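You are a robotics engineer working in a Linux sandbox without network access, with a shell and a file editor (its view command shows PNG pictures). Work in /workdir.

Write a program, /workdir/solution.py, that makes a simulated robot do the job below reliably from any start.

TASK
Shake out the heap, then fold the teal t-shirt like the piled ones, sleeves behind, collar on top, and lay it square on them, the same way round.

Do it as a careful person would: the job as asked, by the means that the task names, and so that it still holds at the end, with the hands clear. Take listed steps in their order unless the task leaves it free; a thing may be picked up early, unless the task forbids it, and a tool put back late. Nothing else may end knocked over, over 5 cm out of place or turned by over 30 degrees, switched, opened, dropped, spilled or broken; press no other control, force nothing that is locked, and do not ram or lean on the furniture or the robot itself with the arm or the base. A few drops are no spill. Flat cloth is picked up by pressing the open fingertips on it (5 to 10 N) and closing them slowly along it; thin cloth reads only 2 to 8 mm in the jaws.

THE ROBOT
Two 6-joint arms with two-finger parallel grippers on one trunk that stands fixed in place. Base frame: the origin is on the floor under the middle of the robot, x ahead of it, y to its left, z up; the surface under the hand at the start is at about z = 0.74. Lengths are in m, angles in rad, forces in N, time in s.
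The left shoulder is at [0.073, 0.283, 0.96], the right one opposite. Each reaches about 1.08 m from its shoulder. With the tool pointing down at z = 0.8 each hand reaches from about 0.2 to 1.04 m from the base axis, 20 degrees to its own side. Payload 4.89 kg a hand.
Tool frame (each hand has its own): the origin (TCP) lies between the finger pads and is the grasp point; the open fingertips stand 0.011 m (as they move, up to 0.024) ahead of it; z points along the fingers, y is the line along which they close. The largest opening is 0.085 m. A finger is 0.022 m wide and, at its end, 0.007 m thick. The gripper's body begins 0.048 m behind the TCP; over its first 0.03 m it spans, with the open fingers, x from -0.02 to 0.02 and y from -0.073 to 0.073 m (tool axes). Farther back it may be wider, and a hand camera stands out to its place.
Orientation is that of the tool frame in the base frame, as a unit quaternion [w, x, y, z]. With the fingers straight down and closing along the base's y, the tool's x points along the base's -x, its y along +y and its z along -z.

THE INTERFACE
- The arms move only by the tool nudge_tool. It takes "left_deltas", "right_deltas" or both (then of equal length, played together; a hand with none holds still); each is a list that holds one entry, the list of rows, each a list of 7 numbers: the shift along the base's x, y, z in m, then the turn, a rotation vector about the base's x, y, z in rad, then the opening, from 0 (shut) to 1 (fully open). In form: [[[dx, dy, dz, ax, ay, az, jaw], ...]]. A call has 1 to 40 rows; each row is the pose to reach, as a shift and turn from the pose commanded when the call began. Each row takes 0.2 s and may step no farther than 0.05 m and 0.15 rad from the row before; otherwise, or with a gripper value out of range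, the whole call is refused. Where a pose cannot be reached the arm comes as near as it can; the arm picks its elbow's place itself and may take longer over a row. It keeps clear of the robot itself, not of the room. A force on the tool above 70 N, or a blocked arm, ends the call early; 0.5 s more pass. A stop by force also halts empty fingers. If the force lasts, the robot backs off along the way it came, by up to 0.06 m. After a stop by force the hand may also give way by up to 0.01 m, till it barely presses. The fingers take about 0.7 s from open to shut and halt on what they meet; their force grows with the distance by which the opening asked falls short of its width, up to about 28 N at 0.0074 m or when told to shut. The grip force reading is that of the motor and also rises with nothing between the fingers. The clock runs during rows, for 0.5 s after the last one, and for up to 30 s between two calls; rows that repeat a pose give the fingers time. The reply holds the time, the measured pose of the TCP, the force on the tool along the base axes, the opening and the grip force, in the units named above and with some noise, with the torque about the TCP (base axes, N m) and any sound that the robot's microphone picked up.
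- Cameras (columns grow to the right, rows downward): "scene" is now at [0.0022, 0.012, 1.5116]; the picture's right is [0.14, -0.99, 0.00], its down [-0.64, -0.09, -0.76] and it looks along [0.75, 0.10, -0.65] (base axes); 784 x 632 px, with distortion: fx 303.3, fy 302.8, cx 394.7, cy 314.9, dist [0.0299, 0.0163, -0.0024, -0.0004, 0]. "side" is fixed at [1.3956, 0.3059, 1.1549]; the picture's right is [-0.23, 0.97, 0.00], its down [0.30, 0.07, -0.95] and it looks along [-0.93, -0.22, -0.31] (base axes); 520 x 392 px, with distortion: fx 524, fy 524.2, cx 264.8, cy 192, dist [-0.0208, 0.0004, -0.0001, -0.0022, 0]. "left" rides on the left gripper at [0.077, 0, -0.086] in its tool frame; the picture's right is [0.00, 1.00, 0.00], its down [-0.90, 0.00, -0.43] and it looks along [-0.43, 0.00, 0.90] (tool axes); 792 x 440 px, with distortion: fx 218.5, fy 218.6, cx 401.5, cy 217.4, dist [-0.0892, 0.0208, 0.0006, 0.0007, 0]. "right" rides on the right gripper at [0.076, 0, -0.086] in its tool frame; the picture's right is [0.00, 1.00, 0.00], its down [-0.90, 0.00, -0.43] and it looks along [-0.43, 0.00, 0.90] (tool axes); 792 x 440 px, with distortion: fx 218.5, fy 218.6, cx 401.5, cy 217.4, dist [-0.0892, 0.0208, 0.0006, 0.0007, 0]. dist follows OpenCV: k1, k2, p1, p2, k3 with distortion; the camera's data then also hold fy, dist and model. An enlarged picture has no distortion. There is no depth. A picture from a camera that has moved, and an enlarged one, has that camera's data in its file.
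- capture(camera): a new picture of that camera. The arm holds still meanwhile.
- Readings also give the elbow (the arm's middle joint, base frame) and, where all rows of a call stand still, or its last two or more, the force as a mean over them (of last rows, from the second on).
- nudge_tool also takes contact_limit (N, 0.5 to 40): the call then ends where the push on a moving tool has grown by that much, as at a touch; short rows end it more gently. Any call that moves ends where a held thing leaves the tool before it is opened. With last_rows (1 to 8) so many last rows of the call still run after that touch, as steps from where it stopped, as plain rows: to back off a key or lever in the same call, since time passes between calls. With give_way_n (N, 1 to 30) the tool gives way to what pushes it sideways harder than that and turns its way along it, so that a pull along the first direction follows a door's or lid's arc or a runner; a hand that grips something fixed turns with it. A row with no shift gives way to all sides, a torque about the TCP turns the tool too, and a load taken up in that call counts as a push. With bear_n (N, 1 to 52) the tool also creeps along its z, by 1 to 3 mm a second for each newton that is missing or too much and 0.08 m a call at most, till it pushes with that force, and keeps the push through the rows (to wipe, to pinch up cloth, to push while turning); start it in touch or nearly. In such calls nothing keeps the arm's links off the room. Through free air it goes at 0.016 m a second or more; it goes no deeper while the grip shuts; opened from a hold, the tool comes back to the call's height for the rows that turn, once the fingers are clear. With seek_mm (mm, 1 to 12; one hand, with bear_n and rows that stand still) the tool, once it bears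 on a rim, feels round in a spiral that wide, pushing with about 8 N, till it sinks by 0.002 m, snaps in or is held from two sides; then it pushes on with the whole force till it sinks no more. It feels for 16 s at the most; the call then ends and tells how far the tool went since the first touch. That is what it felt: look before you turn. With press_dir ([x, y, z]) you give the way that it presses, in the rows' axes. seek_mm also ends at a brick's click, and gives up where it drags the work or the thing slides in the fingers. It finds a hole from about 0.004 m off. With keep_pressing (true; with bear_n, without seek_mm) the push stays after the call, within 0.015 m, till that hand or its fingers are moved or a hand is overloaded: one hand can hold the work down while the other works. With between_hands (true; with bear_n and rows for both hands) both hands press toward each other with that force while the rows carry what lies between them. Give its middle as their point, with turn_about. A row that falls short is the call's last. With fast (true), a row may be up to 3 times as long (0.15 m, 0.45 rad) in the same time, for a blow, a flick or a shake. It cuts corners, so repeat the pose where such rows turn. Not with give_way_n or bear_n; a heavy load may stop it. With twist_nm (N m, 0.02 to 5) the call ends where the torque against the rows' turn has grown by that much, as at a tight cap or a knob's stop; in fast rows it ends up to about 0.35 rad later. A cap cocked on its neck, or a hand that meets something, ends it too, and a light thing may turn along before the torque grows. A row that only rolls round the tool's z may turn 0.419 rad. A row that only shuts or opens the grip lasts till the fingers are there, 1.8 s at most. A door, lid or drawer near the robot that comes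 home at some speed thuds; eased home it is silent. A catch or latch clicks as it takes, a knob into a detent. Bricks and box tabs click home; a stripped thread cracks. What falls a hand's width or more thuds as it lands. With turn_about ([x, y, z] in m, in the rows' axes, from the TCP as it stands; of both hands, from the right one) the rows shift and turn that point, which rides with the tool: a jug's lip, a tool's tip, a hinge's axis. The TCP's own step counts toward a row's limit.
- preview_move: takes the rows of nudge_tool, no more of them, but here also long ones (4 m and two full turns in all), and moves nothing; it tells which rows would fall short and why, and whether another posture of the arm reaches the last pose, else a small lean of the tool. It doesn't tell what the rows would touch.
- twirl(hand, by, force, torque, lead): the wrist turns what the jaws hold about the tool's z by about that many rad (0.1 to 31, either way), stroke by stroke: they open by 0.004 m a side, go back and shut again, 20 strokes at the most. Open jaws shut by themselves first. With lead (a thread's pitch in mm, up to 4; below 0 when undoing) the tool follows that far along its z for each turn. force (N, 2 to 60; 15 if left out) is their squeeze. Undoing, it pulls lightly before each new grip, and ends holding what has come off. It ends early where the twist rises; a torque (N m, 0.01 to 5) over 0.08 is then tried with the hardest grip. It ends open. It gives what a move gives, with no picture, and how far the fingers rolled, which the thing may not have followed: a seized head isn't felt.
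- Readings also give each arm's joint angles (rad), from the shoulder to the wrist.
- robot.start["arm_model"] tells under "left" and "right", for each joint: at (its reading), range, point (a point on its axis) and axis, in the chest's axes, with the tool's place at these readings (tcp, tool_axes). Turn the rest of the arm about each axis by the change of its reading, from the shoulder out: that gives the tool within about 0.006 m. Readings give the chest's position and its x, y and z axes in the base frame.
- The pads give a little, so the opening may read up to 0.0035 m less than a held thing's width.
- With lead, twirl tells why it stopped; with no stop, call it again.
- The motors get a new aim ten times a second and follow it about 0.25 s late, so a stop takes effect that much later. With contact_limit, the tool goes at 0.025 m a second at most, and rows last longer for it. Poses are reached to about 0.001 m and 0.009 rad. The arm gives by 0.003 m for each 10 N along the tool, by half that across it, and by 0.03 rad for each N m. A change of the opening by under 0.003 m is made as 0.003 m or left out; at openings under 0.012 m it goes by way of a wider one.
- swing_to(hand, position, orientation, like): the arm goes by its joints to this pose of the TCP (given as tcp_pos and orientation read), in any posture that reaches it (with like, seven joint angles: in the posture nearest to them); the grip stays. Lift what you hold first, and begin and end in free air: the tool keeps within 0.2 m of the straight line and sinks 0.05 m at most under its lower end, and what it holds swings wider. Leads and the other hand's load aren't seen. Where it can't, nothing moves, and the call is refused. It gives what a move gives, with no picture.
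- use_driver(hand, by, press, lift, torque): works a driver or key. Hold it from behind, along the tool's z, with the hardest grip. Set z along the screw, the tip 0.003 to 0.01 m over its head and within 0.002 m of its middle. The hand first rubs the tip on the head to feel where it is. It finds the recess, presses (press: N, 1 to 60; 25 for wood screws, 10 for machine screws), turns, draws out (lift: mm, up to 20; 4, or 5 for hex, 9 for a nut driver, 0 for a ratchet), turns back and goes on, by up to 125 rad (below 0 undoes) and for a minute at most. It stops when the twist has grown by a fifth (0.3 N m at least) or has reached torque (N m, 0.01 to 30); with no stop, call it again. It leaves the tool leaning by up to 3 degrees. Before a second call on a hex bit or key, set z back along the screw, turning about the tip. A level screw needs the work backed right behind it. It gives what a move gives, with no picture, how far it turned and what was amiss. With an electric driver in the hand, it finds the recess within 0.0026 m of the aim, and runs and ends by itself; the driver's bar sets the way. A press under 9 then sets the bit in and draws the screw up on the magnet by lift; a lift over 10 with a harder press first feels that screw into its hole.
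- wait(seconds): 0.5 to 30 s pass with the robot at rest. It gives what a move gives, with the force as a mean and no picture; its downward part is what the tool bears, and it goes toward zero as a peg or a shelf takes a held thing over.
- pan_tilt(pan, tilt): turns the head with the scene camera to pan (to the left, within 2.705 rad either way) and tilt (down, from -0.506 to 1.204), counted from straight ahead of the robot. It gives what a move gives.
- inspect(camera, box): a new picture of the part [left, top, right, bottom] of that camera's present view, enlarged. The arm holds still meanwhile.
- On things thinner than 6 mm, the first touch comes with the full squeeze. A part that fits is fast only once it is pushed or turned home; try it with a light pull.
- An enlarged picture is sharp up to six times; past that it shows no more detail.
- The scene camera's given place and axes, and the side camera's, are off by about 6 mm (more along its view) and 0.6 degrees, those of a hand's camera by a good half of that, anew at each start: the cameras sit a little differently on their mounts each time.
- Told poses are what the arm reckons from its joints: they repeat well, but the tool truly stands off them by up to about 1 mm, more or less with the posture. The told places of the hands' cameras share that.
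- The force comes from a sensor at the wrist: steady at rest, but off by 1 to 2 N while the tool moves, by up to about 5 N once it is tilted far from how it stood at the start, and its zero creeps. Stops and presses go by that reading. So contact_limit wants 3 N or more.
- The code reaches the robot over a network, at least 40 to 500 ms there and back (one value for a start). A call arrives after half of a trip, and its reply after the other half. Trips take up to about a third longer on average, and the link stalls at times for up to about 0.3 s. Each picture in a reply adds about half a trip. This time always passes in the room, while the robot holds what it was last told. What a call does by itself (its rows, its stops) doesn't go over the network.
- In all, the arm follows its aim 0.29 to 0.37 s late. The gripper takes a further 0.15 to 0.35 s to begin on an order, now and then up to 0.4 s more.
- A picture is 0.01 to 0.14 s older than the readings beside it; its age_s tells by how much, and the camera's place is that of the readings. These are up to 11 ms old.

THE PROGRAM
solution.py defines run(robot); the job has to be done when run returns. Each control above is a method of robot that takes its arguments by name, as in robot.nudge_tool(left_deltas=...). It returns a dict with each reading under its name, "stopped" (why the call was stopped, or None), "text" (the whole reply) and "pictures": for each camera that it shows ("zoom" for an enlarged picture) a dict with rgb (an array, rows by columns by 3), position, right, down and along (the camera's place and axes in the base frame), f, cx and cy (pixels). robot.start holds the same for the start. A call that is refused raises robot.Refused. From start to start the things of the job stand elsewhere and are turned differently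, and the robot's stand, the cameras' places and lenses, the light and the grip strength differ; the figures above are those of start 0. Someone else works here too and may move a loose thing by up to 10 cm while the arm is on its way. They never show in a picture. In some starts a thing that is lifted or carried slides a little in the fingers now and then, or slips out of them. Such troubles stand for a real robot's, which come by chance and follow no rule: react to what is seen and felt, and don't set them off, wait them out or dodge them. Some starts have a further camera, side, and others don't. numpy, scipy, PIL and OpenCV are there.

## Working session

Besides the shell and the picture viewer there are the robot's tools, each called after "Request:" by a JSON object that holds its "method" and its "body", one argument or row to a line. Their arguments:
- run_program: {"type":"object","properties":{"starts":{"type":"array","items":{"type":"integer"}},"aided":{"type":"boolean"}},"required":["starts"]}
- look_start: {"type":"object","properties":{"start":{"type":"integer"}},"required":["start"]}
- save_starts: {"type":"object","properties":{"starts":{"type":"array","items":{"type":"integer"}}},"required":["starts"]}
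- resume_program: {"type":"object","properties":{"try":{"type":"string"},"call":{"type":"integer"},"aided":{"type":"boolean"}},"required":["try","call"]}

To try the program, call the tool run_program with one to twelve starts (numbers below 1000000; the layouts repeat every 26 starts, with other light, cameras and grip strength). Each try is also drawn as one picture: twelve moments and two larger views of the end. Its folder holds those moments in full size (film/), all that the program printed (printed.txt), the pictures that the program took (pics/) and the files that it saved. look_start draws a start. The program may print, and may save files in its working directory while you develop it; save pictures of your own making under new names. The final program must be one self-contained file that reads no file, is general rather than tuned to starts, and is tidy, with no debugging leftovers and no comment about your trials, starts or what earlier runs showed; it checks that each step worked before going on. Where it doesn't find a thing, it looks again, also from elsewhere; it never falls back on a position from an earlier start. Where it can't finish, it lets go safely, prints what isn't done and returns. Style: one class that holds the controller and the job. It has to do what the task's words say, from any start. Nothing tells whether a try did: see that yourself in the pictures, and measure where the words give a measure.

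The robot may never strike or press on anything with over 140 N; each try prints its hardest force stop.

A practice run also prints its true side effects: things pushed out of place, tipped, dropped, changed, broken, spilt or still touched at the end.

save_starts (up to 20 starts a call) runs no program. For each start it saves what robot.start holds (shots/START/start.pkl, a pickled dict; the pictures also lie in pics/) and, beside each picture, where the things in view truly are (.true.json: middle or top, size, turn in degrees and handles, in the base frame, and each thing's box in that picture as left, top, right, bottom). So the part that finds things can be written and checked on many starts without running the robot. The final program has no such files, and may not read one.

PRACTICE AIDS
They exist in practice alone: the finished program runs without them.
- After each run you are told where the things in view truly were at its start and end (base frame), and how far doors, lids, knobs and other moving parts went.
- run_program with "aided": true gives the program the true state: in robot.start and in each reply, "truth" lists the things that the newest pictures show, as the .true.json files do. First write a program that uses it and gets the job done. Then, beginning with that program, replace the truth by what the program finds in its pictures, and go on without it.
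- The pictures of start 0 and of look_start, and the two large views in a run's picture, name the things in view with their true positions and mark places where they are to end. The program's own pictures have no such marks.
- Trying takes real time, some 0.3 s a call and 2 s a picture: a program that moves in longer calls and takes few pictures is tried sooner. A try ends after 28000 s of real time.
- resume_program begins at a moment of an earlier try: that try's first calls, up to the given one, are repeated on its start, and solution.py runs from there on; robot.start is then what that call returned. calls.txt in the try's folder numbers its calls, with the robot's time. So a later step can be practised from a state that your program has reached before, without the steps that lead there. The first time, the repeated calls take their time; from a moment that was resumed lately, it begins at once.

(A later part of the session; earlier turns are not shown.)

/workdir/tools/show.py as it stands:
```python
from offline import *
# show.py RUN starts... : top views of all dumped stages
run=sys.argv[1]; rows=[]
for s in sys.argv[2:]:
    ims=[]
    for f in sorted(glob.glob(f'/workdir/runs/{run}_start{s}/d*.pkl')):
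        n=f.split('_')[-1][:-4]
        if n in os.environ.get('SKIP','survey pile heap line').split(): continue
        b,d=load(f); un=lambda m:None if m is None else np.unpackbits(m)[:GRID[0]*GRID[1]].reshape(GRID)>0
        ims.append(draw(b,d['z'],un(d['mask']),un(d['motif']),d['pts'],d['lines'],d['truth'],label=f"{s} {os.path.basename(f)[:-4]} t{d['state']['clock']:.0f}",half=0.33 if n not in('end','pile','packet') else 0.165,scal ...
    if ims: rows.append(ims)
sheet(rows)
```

View /workdir/view/a.png

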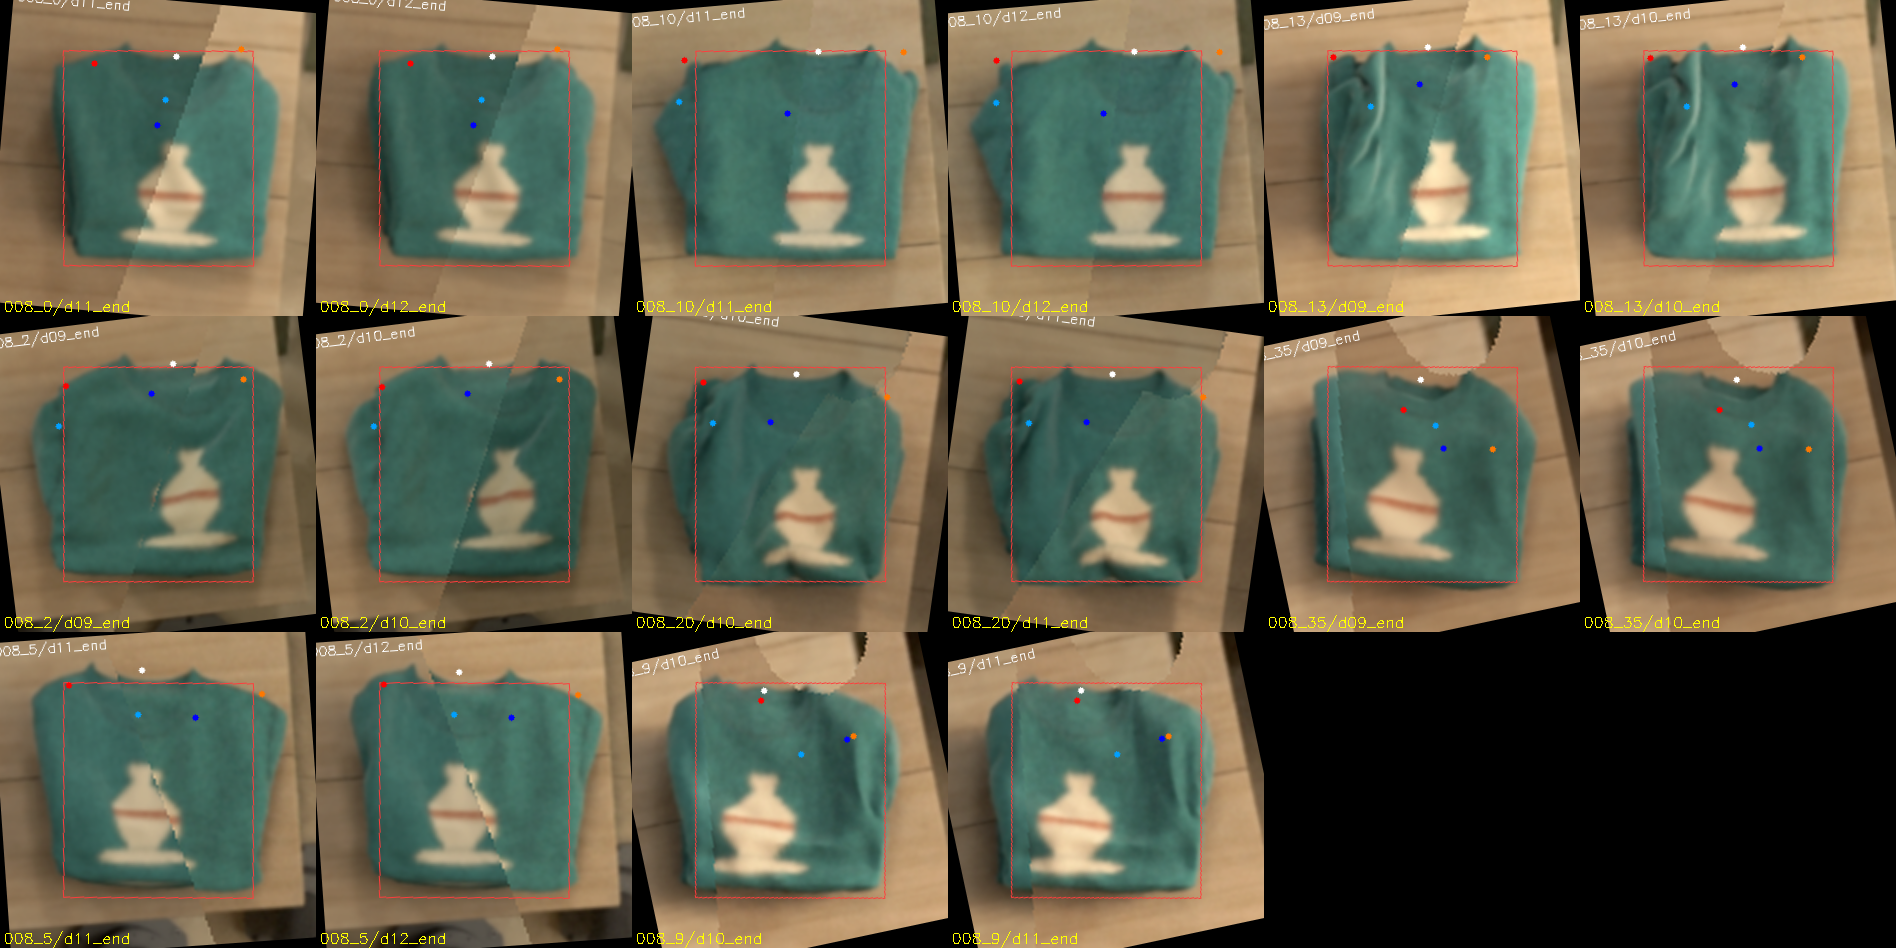

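View /workdir/runs/008_start9/film.png

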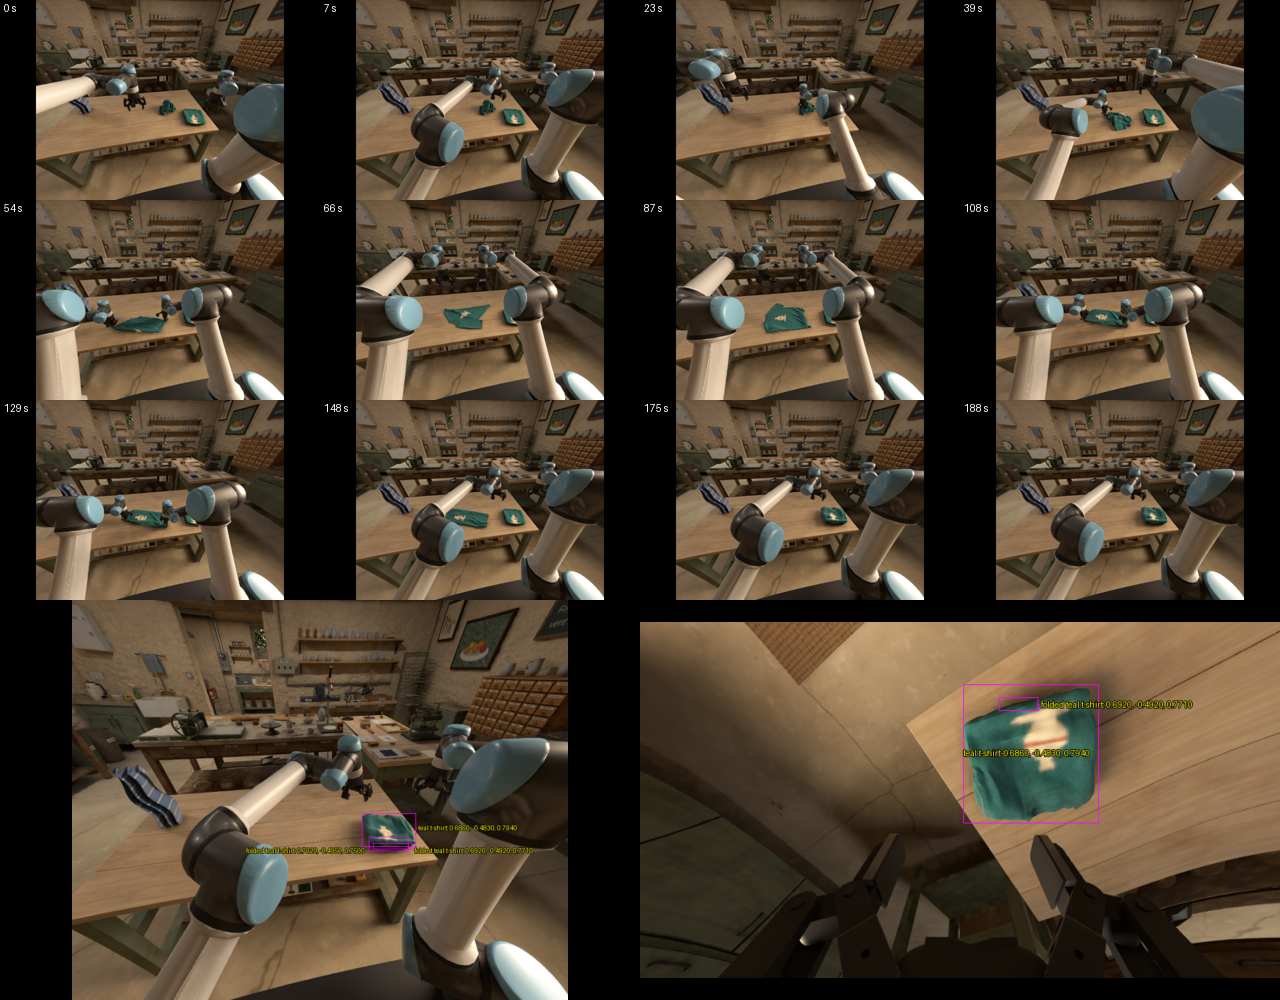

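```bash
cd /workdir/runs; grep -v "captu" 008_start6/log.txt | sed -n '20,70p' | cut -c1-260; echo; grep -B6 -A3 trouble 008_start35/log.txt | cut -c1-330 | head -40
```

```text
  [25] nudge n=25  cpu 0.1 real 145 t=48.9 l [0.592, 0.557, 1.14] w0.0852 F[0, 0, 0] | r [0.969, -0.196, 0.778] w0.0027 F[0, 0, -1]
  [26] nudge n=4  cpu 0.0 real 33 t=50.9 l [0.745, 0.194, 1.139] w0.0852 F[0, 0, 0] | r [0.97, -0.196, 0.777] w0.0027 F[-1, 0, 0]
   truth line open 0.35 [[0.886, 0.158, 0.75], [0.682, 0.173, 0.742], [0.838, 0.238, 0.741], [0.953, -0.198, 0.754]] [0.9, -0.027, 0.742] top 0.794 corners [[0.676, 0.169, 0.751], [0.949, -0.197, 0.752], [0.998, -0.191, 0.756], [0.883, 0.256, 0.747]]
  [29] nudge n=5  cpu 0.1 real 55 t=55.3 l [0.708, 0.186, 0.767] w0.0299 F[0, 0, 2] | r [0.969, -0.195, 0.777] w0.0027 F[0, 0, 0]
  [30] nudge n=8 {'bear_n': 7.0} cpu 0.0 real 61 t=58.5 l [0.709, 0.186, 0.767] w0.0048 F[1, 1, 7] | r [0.969, -0.195, 0.778] w0.0027 F[0, 0, 0]
DIAG 0.461
  [31] nudge n=25  cpu 0.1 real 127 t=64.8 l [1.029, 0.222, 0.772] w0.0048 F[-1, -1, 0] | r [1.03, -0.252, 0.775] w0.0027 F[0, -1, 0]
  [32] nudge n=6  cpu 0.0 real 31 t=67.8 l [1.011, 0.225, 0.905] w0.0337 F[-2, -1, 0] | r [1.014, -0.254, 0.904] w0.034 F[-1, -1, 0]
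  [33] nudge n=5  cpu 0.0 real 3 t=70.7 l [0.837, 0.154, 1.139] w0.0852 F[0, 0, 1] | r [0.83, -0.183, 1.14] w0.0852 F[0, 0, 0]
fit-dg {'origin': [0.829, -0.178], 'axes': [[-0.709, 0.705], [-0.705, -0.709]], 'explained': 0.583, 'outside': 0.0, 'open': 0.664, 'front': 1.0, 'clean': {'s1': 1.0, 's-1': 1.0, 'h1': 0.456}}
   truth fit-dg open 0.65 [[0.864, 0.056, 0.741], [1.018, 0.22, 0.742], [0.71, 0.081, 0.743], [1.023, -0.248, 0.763]] [0.828, -0.178, 0.742] top 0.775 corners [[0.71, 0.092, 0.742], [0.86, -0.228, 0.742], [1.059, -0.26, 0.75], [1.051, 0.238, 0.742]]
SPREAD -sp {'left': array([ 0.156, -0.434]), 'right': array([ 0.18 , -0.066])}
  [37] nudge n=5  cpu 0.8 real 10 t=75.5 l [1.031, 0.208, 0.771] w0.0299 F[0, 0, 6] | r [0.745, -0.007, 0.767] w0.0296 F[-1, 0, 0]
  [38] nudge n=8 {'bear_n': 7.0} cpu 0.0 real 49 t=79.0 l [1.032, 0.207, 0.771] w0.0036 F[-1, -1, 6] | r [0.746, -0.007, 0.766] w0.0024 F[0, -1, 8]
  [39] nudge n=31  cpu 0.0 real 103 t=86.3 l [0.73, 0.232, 0.772] w0.0027 F[1, 0, 2] | r [0.729, -0.142, 0.772] w0.0024 F[0, -1, 1]
  [40] nudge n=6  cpu 0.0 real 23 t=88.7 l [0.729, 0.232, 0.902] w0.034 F[-1, 0, 0] | r [0.73, -0.142, 0.904] w0.0343 F[-1, 0, 0]
  [41] nudge n=5  cpu 0.0 real 4 t=91.6 l [0.845, 0.214, 1.14] w0.0852 F[0, 0, 0] | r [0.843, -0.139, 1.139] w0.0852 F[0, -1, -1]
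fit-sp {'origin': [0.933, -0.184], 'axes': [[-0.993, -0.115], [0.115, -0.993]], 'explained': 0.642, 'outside': 0.0, 'open': 0.755, 'front': 1.0, 'clean': {'h1': 0.588}}
   truth fit-sp open 0.75 [[1.001, 0.276, 0.744], [0.717, 0.223, 0.742], [0.781, -0.135, 0.742], [1.072, -0.057, 0.745]] [0.859, -0.191, 0.742] top 0.773 corners [[0.709, 0.229, 0.745], [0.731, -0.159, 0.752], [1.036, -0.141, 0.76], [1.001, 0.276, 0.744]]
SPREAD -sp {'left': array([ 0.156, -0.434]), 'right': array([ 0.18 , -0.066])}
  [45] nudge n=7  cpu 0.5 real 12 t=96.5 l [0.732, 0.22, 0.767] w0.0304 F[0, -1, 2] | r [0.747, -0.152, 0.768] w0.0292 F[-1, 0, 2]
  [46] nudge n=8 {'bear_n': 7.0} cpu 0.0 real 57 t=99.7 l [0.732, 0.22, 0.768] w0.0027 F[1, -2, 9] | r [0.748, -0.151, 0.767] w0.0032 F[-2, 1, 8]
  [47] nudge n=27  cpu 0.0 real 121 t=107.1 l [0.73, 0.234, 0.771] w0.002 F[1, 0, 1] | r [0.73, -0.145, 0.772] w0.0027 F[0, 0, 1]
  [48] nudge n=6  cpu 0.0 real 30 t=110.2 l [0.73, 0.234, 0.903] w0.034 F[0, 0, 0] | r [0.731, -0.144, 0.902] w0.0337 F[-1, 0, 0]
  [49] nudge n=5  cpu 0.0 real 3 t=112.3 l [0.845, 0.215, 1.14] w0.0852 F[0, -1, 0] | r [0.843, -0.138, 1.14] w0.0852 F[0, 0, 0]
fit-sp {'origin': [0.882, -0.198], 'axes': [[-0.999, 0.032], [-0.032, -0.999]], 'explained': 0.6, 'outside': 0.0, 'open': 0.754, 'front': 1.0, 'clean': {'h1': 1.0}}
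   truth fit-sp open 0.74 [[0.992, 0.25, 0.749], [0.72, 0.253, 0.742], [0.785, -0.112, 0.744], [1.075, -0.086, 0.746]] [0.838, -0.199, 0.742] top 0.782 corners [[0.712, 0.255, 0.748], [0.737, -0.167, 0.749], [1.031, -0.155, 0.754], [1.003, 0.25, 0.748]]
SPREAD -sp {'left': array([ 0.156, -0.434]), 'right': array([ 0.14 , -0.043])}
  [53] nudge n=7  cpu 0.5 real 10 t=117.2 l [0.734, 0.241, 0.767] w0.0296 F[0, 0, 1] | r [0.742, -0.152, 0.767] w0.0299 F[-1, -1, 2]
  [54] nudge n=8 {'bear_n': 7.0} cpu 0.0 real 49 t=120.4 l [0.735, 0.24, 0.767] w0.0036 F[2, 0, 6] | r [0.744, -0.152, 0.767] w0.0044 F[1, 0, 6]
  [55] nudge n=26  cpu 0.0 real 128 t=126.8 l [0.744, 0.23, 0.772] w0.0027 F[1, 0, 0] | r [0.745, -0.17, 0.772] w0.0036 F[0, 0, 1]
  [56] nudge n=6  cpu 0.0 real 32 t=129.2 l [0.745, 0.229, 0.904] w0.034 F[0, 0, 0] | r [0.744, -0.168, 0.904] w0.034 F[0, 0, 0]
  [57] nudge n=5  cpu 0.0 real 6 t=132.3 l [0.863, 0.202, 1.139] w0.0852 F[0, -1, 0] | r [0.855, -0.152, 1.14] w0.0852 F[0, 0, 0]
fit-sp {'origin': [0.902, -0.22], 'axes': [[-1.0, 0.017], [-0.017, -1.0]], 'explained': 0.583, 'outside': 0.0, 'open': 0.723, 'front': 1.0, 'clean': {'h1': 1.0}}
   truth fit-sp open 0.71 [[0.982, 0.228, 0.748], [0.731, 0.241, 0.747], [0.811, -0.131, 0.747], [1.08, -0.113, 0.745]] [0.829, -0.213, 0.742] top 0.776 corners [[0.718, 0.24, 0.753], [0.735, -0.183, 0.753], [1.038, -0.17, 0.751], [0.999, 0.231, 0.742]]
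  [61] nudge n=5  cpu 1.2 real 11 t=137.4 l [0.747, 0.228, 0.766] w0.0304 F[0, 0, 3] | r [0.599, -0.31, 1.14] w0.0852 F[-1, 0, 0]
  [62] nudge n=8 {'bear_n': 7.0} cpu 0.0 real 57 t=141.4 l [0.748, 0.228, 0.767] w0.0036 F[1, -1, 7] | r [0.599, -0.31, 1.14] w0.0852 F[0, 0, 0]
  [63] nudge n=25  cpu 0.1 real 116 t=147.6 l [0.834, 0.329, 0.778] w0.0032 F[0, -1, 1] | r [0.607, -0.475, 1.14] w0.0852 F[-1, 0, 0]
  [64] nudge n=4  cpu 0.0 real 28 t=149.6 l [0.834, 0.329, 0.776] w0.0032 F[0, 0, 0] | r [0.757, -0.112, 1.14] w0.0852 F[-1, -1, 0]
   truth line open 0.41 [[0.786, 0.203, 0.742], [0.818, 0.329, 0.758], [0.732, 0.007, 0.758], [0.923, -0.099, 0.741]] [0.684, -0.071, 0.75] top 0.794 corners [[0.81, 0.33, 0.756], [0.684, -0.071, 0.75], [0.878, -0.141, 0.749], [0.858, 0.325, 0.755]]
  [67] nudge n=7  cpu 0.1 real 37 t=153.4 l [0.834, 0.33, 0.777] w0.0032 F[0, 0, 0] | r [0.853, -0.132, 0.767] w0.0299 F[0, 0, 2]
  [68] nudge n=8 {'bear_n': 7.0} cpu 0.0 real 50 t=156.6 l [0.834, 0.33, 0.777] w0.0032 F[0, -1, 0] | r [0.854, -0.132, 0.767] w0.0041 F[0, 0, 7]
DIAG 0.463
  [69] nudge n=24  cpu 0.1 real 107 t=162.7 l [1.03, 0.223, 0.775] w0.0036 F[0, -2, 0] | r [1.03, -0.252, 0.772] w0.0041 F[0, 0, 1]
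  [70] nudge n=6  cpu 0.0 real 37 t=165.1 l [1.011, 0.226, 0.905] w0.0343 F[0, -1, 1] | r [1.013, -0.255, 0.905] w0.034 F[0, -1, 0]
  [71] nudge n=5  cpu 0.0 real 5 t=167.9 l [0.836, 0.154, 1.14] w0.0848 F[0, 0, 0] | r [0.831, -0.184, 1.14] w0.0852 F[-1, 0, 0]
fit-dg {'origin': [0.796, -0.111], 'axes': [[-0.515, 0.857], [-0.857, -0.515]], 'explained': 0.467, 'outside': 0.0, 'open': 0.543, 'front': 0.0, 'clean': {'s-1': 0.26}}
   truth fit-dg open 0.59 [[0.833, 0.08, 0.742], [1.029, 0.232, 0.757], [0.734, 0.058, 0.748], [0.99, -0.285, 0.741]] [0.86, -0.191, 0.742] top 0.777 corners [[0.738, 0.073, 0.743], [0.813, -0.16, 0.756], [1.052, -0.271, 0.754], [1.039, 0.244, 0.755]]
  [75] nudge n=5  cpu 1.3 real 12 t=173.4 l [0.599, 0.311, 1.14] w0.0848 F[0, 0, 0] | r [1.012, -0.096, 0.77] w0.0296 F[0, 0, 3]
  [76] nudge n=8 {'bear_n': 7.0} cpu 0.0 real 60 t=177.8 l [0.598, 0.311, 1.14] w0.0848 F[0, -1, 0] | r [1.014, -0.094, 0.77] w0.0041 F[0, 2, 8]
  [77] nudge n=27  cpu 0.1 real 112 t=185.2 l [0.592, 0.557, 1.14] w0.0848 F[0, 0, 0] | r [0.968, -0.194, 0.777] w0.0032 F[0, 0, 0]

  [31] nudge n=24  cpu 0.1 real 105 t=53.2 l [0.94, 0.265, 0.775] w0.0029 F[-1, 0, 0] | r [0.939, -0.266, 0.772] w0.0032 F[0, 0, 0]
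  [32] nudge n=7  cpu 0.0 real 28 t=55.6 l [0.968, 0.266, 0.823] w0.0337 F[0, 0, 0] | r [0.969, -0.265, 0.832] w0.0344 F[0, 0, -1]
      ! left hand out of reach, approached as far as the arm can: row 6 (row 6: joint 3 at its end (1 is at the shoulder); short by 0.011 m and 0.0 rad)
  [33] nudge n=1  cpu 0.0 real 1 t=56.5 l [0.966, 0.266, 0.846] w0.0337 F[0, 1, -1] | r [0.968, -0.265, 0.832] w0.0344 F[0, 0, 0]
      ! left hand out of reach, approached as far as the arm can: row 1 (row 1: joint 3 at its end (1 is at the shoulder); short by 0.057 m and 0.017 rad)
      ! right hand out of reach, approached as far as the arm can: row 1 (row 1: joint 3 at its end (1 is at the shoulder); short by 0.071 m and 0.017 rad)
 ('trouble', RuntimeError('a hand could not reach its place'))
  [34] nudge n=6  cpu 0.0 real 2 t=58.7 l [0.966, 0.266, 0.94] w0.0599 F[0, 0, 0] | r [0.968, -0.265, 0.832] w0.0344 F[0, 0, 0]
  [35] nudge n=6  cpu 0.0 real 4 t=60.7 l [0.966, 0.266, 0.939] w0.0599 F[0, 0, 0] | r [0.968, -0.266, 0.94] w0.0596 F[0, 0, -1]
  [36] swing n=0  cpu 0.0 real 3 t=63.1 l [0.56, 0.42, 1.09] w0.0599 F[0, 0, 0] | r [0.968, -0.265, 0.94] w0.0596 F[1, 0, -2]
--
  [96] nudge n=24  cpu 0.1 real 89 t=195.4 l [0.94, 0.239, 0.775] w0.0029 F[0, 0, 1] | r [0.939, -0.238, 0.772] w0.0032 F[0, 0, 0]
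  [97] nudge n=7  cpu 0.0 real 20 t=197.4 l [0.967, 0.239, 0.782] w0.0337 F[-1, 0, 0] | r [0.968, -0.24, 0.782] w0.0337 F[0, 0, -1]
      ! left hand out of reach, approached as far as the arm can: row 5 (row 5: joint 3 at its end (1 is at the shoulder); short by 0.004 m and 0.0 rad)
  [98] nudge n=2  cpu 0.0 real 5 t=198.4 l [0.966, 0.239, 0.803] w0.0337 F[0, 0, 0] | r [0.967, -0.24, 0.782] w0.0337 F[0, 1, 0]
      ! left hand out of reach, approached as far as the arm can: row 1 (row 1: joint 3 at its end (1 is at the shoulder); short by 0.031 m and 0.0 rad)
      ! right hand out of reach, approached as far as the arm can: row 1 (row 1: joint 3 at its end (1 is at the shoulder); short by 0.052 m and 0.017 rad)
 ('trouble', RuntimeError('a hand could not reach its place'))
  [99] nudge n=7  cpu 0.0 real 9 t=200.5 l [0.966, 0.24, 0.939] w0.0599 F[0, 1, 0] | r [0.967, -0.24, 0.782] w0.0337 F[0, 0, 0]
  [100] nudge n=7  cpu 0.0 real 4 t=202.7 l [0.966, 0.239, 0.94] w0.0599 F[1, 0, 0] | r [0.967, -0.24, 0.94] w0.0596 F[0, 0, -1]
  [101] swing n=0  cpu 0.0 real 3 t=205.0 l [0.56, 0.42, 1.09] w0.0599 F[0, 0, 0] | r [0.967, -0.239, 0.94] w0.0596 F[1, 1, -1]
--
  [108] nudge n=8 {'bear_n': 7.0} cpu 0.0 real 25 t=217.2 l [0.686, 0.133, 0.766] w0.0023 F[0, -1, 8] | r [0.816, -0.235, 0.766] w0.0023 F[0, 0, 7]
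  [109] nudge n=28  cpu 0.0 real 63 t=223.9 l [0.856, 0.14, 0.772] w0.0023 F[1, -1, 0] | r [0.991, -0.231, 0.771] w0.0023 F[0, 1, 0]
  [110] nudge n=7  cpu 0.0 real 16 t=225.6 l [0.886, 0.151, 0.783] w0.034 F[-1, 0, 0] | r [1.012, -0.223, 0.784] w0.034 F[0, 0, -1]
      ! right hand out of reach, approached as far as the arm can: row 5 (row 5: joint 3 at its end (1 is at the shoulder); short by 0.009 m and 0.0 rad)
  [111] nudge n=2  cpu 0.0 real 3 t=226.8 l [0.885, 0.151, 0.903] w0.034 F[0, 0, -1] | r [1.009, -0.223, 0.836] w0.034 F[0, 0, -1]
      ! right hand out of reach, approached as far as the arm can: row 2 (row 2: joint 3 at its end (1 is at the shoulder); short by 0.07 m and 0.0 rad)
 ('trouble', RuntimeError('a hand could not reach its place'))
  [112] nudge n=5  cpu 0.0 real 2 t=228.5 l [0.886, 0.151, 0.94] w0.0599 F[0, -1, -1] | r [1.009, -0.223, 0.836] w0.034 F[0, 0, -1]
  [113] nudge n=6  cpu 0.0 real 2 t=230.5 l [0.885, 0.151, 0.94] w0.0599 F[0, 0, -1] | r [1.01, -0.223, 0.94] w0.0599 F[0, 0, -2]
  [114] swing n=0  cpu 0.0 real 3 t=232.8 l [0.559, 0.42, 1.09] w0.0599 F[1, 0, 0] | r [1.009, -0.222, 0.94] w0.0599 F[0, 0, -2]
--
  [121] nudge n=8 {'bear_n': 7.0} cpu 0.0 real 44 t=246.2 l [0.551, 0.047, 0.766] w0.0029 F[2, 0, 6] | r [0.645, -0.32, 0.766] w0.002 F[-1, 0, 10]
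  [122] nudge n=27  cpu 0.0 real 61 t=253.2 l [0.858, 0.137, 0.772] w0.0029 F[-1, -1, 0] | r [0.99, -0.227, 0.771] w0.002 F[0, 1, 2]
  [123] nudge n=7  cpu 0.0 real 16 t=255.9 l [0.888, 0.146, 0.782] w0.0344 F[-1, 0, 0] | r [1.011, -0.218, 0.784] w0.034 F[0, 0, -1]
      ! right hand out of reach, approached as far as the arm can: row 5 (row 5: joint 3 at its end (1 is at the shoulder); short by 0.009 m and 0.0 rad)
  [124] nudge n=2  cpu 0.0 real 5 t=257.0 l [0.888, 0.147, 0.904] w0.0344 F[0, 0, 0] | r [1.007, -0.218, 0.836] w0.034 F[0, 0, -1]
      ! right hand out of reach, approached as far as the arm can: row 2 (row 2: joint 3 at its end (1 is at the shoulder); short by 0.07 m and 0.0 rad)
 ('trouble', RuntimeError('a hand could not reach its place'))
```

```bash
cd /workdir/runs; for s in 2 13 11 23 20; do echo "=== $s"; grep -v captu 008_start$s/log.txt | grep -B5 -A2 trouble  | cut -c1-260 ; done
```

```text
=== 2
  [79] nudge n=6  cpu 0.1 real 30 t=150.3 l [0.534, 0.541, 0.906] w0.0764 F[0, 0, 0] | r [0.535, 0.089, 1.14] w0.0851 F[0, 0, 0]
  [80] nudge n=5  cpu 0.0 real 9 t=152.2 l [0.599, 0.312, 1.14] w0.0851 F[0, 1, 0] | r [0.519, 0.137, 0.767] w0.03 F[0, 0, 3]
  [81] nudge n=8 {'bear_n': 7.0} cpu 0.0 real 44 t=155.4 l [0.598, 0.311, 1.14] w0.0851 F[1, 0, 1] | r [0.52, 0.137, 0.767] w0.0021 F[2, 1, 7]
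  [82] nudge n=26  cpu 0.2 real 58 t=158.4 l [0.567, 0.635, 1.14] w0.0851 F[0, 0, 0] | r [0.553, 0.319, 1.28] w0.0008 F[1, 0, 1]
      ! stopped in row 10 (right hand): the held thing left the tool; the commanded pose is now the measured one
 ('trouble', RuntimeError('stopped in row 10 (right hand): the held thing left the tool; the commanded pose is now the measured one'))
  [83] nudge n=5  cpu 0.0 real 12 t=160.9 l [0.567, 0.634, 1.139] w0.06 F[0, 0, 0] | r [0.553, 0.319, 1.279] w0.0008 F[0, -1, 0]
  [84] nudge n=5  cpu 0.0 real 4 t=164.3 l [0.567, 0.634, 1.139] w0.06 F[0, 0, 0] | r [0.552, 0.321, 1.279] w0.0597 F[0, 0, 1]
=== 13
   truth line open 0.4 [[0.462, 0.207, 0.752], [0.47, 0.193, 0.748], [0.583, 0.391, 0.742], [0.42, 0.377, 0.757]] [0.467, 0.449, 0.751] top 0.796 corners [[0.453, 0.56, 0.747], [0.4, 0.175, 0.748], [0.533, 0.122, 0.749], [0.522, 0.57, 0.754]]
  [79] nudge n=6  cpu 0.1 real 28 t=158.1 l [0.489, 0.571, 0.905] w0.0768 F[0, 0, 0] | r [0.49, 0.12, 1.14] w0.0848 F[0, -1, 0]
  [80] nudge n=6  cpu 0.0 real 12 t=160.3 l [0.599, 0.31, 1.14] w0.0836 F[0, 0, 0] | r [0.522, 0.145, 0.767] w0.03 F[0, 0, 1]
  [81] nudge n=8 {'bear_n': 7.0} cpu 0.0 real 38 t=163.4 l [0.599, 0.31, 1.14] w0.0836 F[0, 0, 0] | r [0.522, 0.146, 0.766] w0.0012 F[0, 1, 6]
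  [82] nudge n=25  cpu 0.2 real 83 t=169.5 l [0.593, 0.556, 1.139] w0.0836 F[0, 0, 0] | r [0.834, -0.256, 0.777] w0.0008 F[1, 0, 1]
 ('trouble', RuntimeError('the right hand holds no cloth'))
  [83] nudge n=5  cpu 0.0 real 27 t=171.9 l [0.593, 0.556, 1.14] w0.0596 F[0, -1, 0] | r [0.834, -0.256, 0.777] w0.0008 F[0, 0, 0]
  [84] nudge n=7  cpu 0.0 real 21 t=174.2 l [0.593, 0.556, 1.139] w0.0596 F[0, 0, 0] | r [0.834, -0.256, 0.94] w0.06 F[0, 0, 0]
--
  [101] nudge n=6  cpu 0.1 real 28 t=202.6 l [0.682, 0.169, 1.14] w0.0853 F[0, 0, 1] | r [0.834, -0.255, 0.905] w0.0765 F[1, -2, 1]
  [102] nudge n=6  cpu 0.0 real 13 t=204.7 l [0.693, 0.051, 0.767] w0.0304 F[0, -1, 3] | r [0.599, -0.311, 1.14] w0.0836 F[0, -1, 0]
  [103] nudge n=8 {'bear_n': 7.0} cpu 0.0 real 26 t=207.3 l [0.694, 0.051, 0.767] w0.002 F[-1, -2, 7] | r [0.599, -0.311, 1.14] w0.0836 F[0, -1, 0]
  [104] nudge n=23  cpu 0.2 real 48 t=210.5 l [0.491, -0.02, 1.296] w0.0004 F[1, -1, 0] | r [0.599, -0.31, 1.14] w0.0836 F[1, -1, 0]
      ! stopped in row 10 (left hand): the held thing left the tool; the commanded pose is now the measured one
 ('trouble', RuntimeError('stopped in row 10 (left hand): the held thing left the tool; the commanded pose is now the measured one'))
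  [105] nudge n=5  cpu 0.0 real 12 t=214.1 l [0.491, -0.022, 1.295] w0.06 F[1, 0, 0] | r [0.599, -0.31, 1.14] w0.0836 F[1, -1, 1]
  [106] nudge n=5  cpu 0.0 real 4 t=216.5 l [0.491, -0.022, 1.295] w0.06 F[0, 0, 0] | r [0.599, -0.31, 1.14] w0.0596 F[1, 0, 1]
=== 11
  [43] nudge n=6  cpu 0.1 real 31 t=80.5 l [0.738, 0.319, 0.769] w0.0296 F[-1, 0, 7] | r [0.969, -0.091, 0.777] w0.003 F[0, 0, 0]
  [44] nudge n=8 {'bear_n': 7.0} cpu 0.0 real 159 t=88.7 l [0.738, 0.318, 0.77] w0.0072 F[-2, 0, 7] | r [0.969, -0.09, 0.777] w0.003 F[0, 0, 0]
DIAG 0.469
  [45] nudge n=25  cpu 0.1 real 36 t=90.8 l [0.711, 0.287, 0.985] w0.0 F[0, 0, 0] | r [0.839, -0.164, 0.988] w0.003 F[1, 0, 0]
      ! stopped in row 5 (left hand): the held thing left the tool; the commanded pose is now the measured one
 ('trouble', RuntimeError('stopped in row 5 (left hand): the held thing left the tool; the commanded pose is now the measured one'))
  [46] nudge n=4  cpu 0.0 real 18 t=92.4 l [0.711, 0.287, 0.99] w0.0597 F[0, 0, -1] | r [0.839, -0.165, 0.988] w0.003 F[0, 0, 0]
  [47] nudge n=31  cpu 0.1 real 121 t=99.4 l [0.566, 0.634, 1.14] w0.0851 F[0, 0, 0] | r [0.97, -0.09, 0.78] w0.0027 F[-1, 0, 0]
--
fit-dg {'origin': [1.159, -0.014], 'axes': [[-0.002, -1.0], [1.0, -0.002]], 'explained': 0.658, 'outside': 0.0, 'open': 0.766, 'front': 0.0, 'clean': {'s1': 0.557, 's-1': 0.722, 'h1': 1.0, 'h-1': 0.912}}
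   truth fit-dg open 0.77 [[0.703, -0.193, 0.742], [0.69, 0.151, 0.743], [1.064, 0.259, 0.749], [1.036, -0.249, 0.768]] [0.955, 0.005, 0.751] top 0.773 corners [[0.69, 0.151, 0.743], [0.703, -0.193, 0.742], [1.053, -0.263, 0.754], [1.058, 0.266, 0.747]]
  [87] nudge n=5  cpu 3.2 real 17 t=190.0 l [0.718, 0.135, 0.766] w0.0296 F[0, 0, 2] | r [0.599, -0.31, 1.141] w0.0851 F[0, 0, 0]
  [88] nudge n=8 {'bear_n': 7.0} cpu 0.0 real 23 t=192.4 l [0.718, 0.134, 0.766] w0.0015 F[1, -2, 6] | r [0.599, -0.31, 1.142] w0.0851 F[0, 0, 0]
  [89] nudge n=25  cpu 0.1 real 18 t=199.1 l [0.849, 0.314, 0.777] w0.0 F[0, 0, 0] | r [0.607, -0.475, 1.14] w0.0851 F[0, 0, 0]
 ('trouble', RuntimeError('the left hand holds no cloth'))
  [90] nudge n=7  cpu 0.0 real 5 t=202.0 l [0.849, 0.315, 0.94] w0.06 F[0, 0, 0] | r [0.606, -0.475, 1.14] w0.0851 F[0, 0, 0]
  [91] nudge n=5  cpu 0.0 real 3 t=205.2 l [0.849, 0.315, 0.94] w0.06 F[0, 0, 0] | r [0.607, -0.474, 1.14] w0.06 F[0, 0, 0]
=== 23
  [25] nudge n=30  cpu 0.2 real 129 t=44.8 l [0.88, -0.119, 0.774] w0.002 F[-1, -1, 2] | r [0.285, -0.922, 1.14] w0.0851 F[1, 0, 0]
  [26] nudge n=5  cpu 0.0 real 30 t=46.8 l [0.88, -0.118, 0.773] w0.002 F[0, -1, 1] | r [0.535, -0.408, 1.14] w0.0851 F[0, 0, 0]
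   truth line open 0.43 [[0.716, -0.299, 0.741], [0.506, -0.468, 0.743], [0.563, -0.407, 0.741], [0.857, -0.116, 0.747]] [0.702, -0.291, 0.751] top 0.774 corners [[0.858, -0.101, 0.745], [0.506, -0.468, 0.743], [0.656, -0.491, 0.747], [0.9, -0.128, 0.748]]
  [29] nudge n=5  cpu 0.1 real 32 t=49.6 l [0.879, -0.119, 0.774] w0.002 F[0, -1, 2] | r [0.527, -0.453, 0.767] w0.0291 F[0, 0, 1]
  [30] nudge n=8 {'bear_n': 7.0} cpu 0.0 real 120 t=57.8 l [0.879, -0.119, 0.774] w0.002 F[0, 0, 1] | r [0.527, -0.454, 0.766] w0.0 F[1, 1, 7]
 ('trouble', RuntimeError('the right hand holds no cloth'))
  [31] nudge n=7  cpu 0.0 real 36 t=60.1 l [0.879, -0.119, 0.94] w0.0599 F[0, -1, 1] | r [0.527, -0.454, 0.766] w0.0 F[1, 2, 8]
  [32] nudge n=7  cpu 0.0 real 22 t=62.4 l [0.879, -0.12, 0.94] w0.0599 F[0, -1, 1] | r [0.526, -0.454, 0.937] w0.0599 F[0, 0, 0]
=== 20
  [45] nudge n=7  cpu 0.8 real 11 t=93.8 l [0.828, 0.301, 0.767] w0.0304 F[0, 0, 1] | r [0.89, -0.034, 0.767] w0.03 F[0, -1, 2]
  [46] nudge n=8 {'bear_n': 7.0} cpu 0.0 real 49 t=96.9 l [0.829, 0.301, 0.767] w0.0021 F[0, -1, 7] | r [0.89, -0.033, 0.767] w0.004 F[-2, 0, 7]
  [47] nudge n=26  cpu 0.0 real 115 t=104.1 l [0.879, 0.302, 0.772] w0.0021 F[0, -1, 0] | r [0.88, -0.063, 0.772] w0.004 F[0, 0, 0]
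  [48] nudge n=7  cpu 0.0 real 24 t=106.5 l [0.91, 0.303, 0.903] w0.0344 F[0, -1, 0] | r [0.908, -0.064, 0.833] w0.034 F[0, 0, 0]
      ! right hand out of reach, approached as far as the arm can: row 7 (row 7: joint 3 at its end (1 is at the shoulder); short by 0.07 m and 0.0 rad)
 ('trouble', RuntimeError('a hand could not reach its place'))
  [49] nudge n=5  cpu 0.0 real 2 t=108.4 l [0.91, 0.303, 0.939] w0.0596 F[0, -1, 0] | r [0.908, -0.064, 0.833] w0.034 F[0, 0, 0]
  [50] nudge n=6  cpu 0.0 real 3 t=111.4 l [0.91, 0.303, 0.94] w0.0596 F[1, -1, 0] | r [0.908, -0.064, 0.94] w0.0601 F[0, 0, 0]
```

```bash
cd /workdir/tools; python show.py 007 0 10 13 17 2 20 22 23 35 5 6 9
```

```text
(2784, 1392, 3)
```

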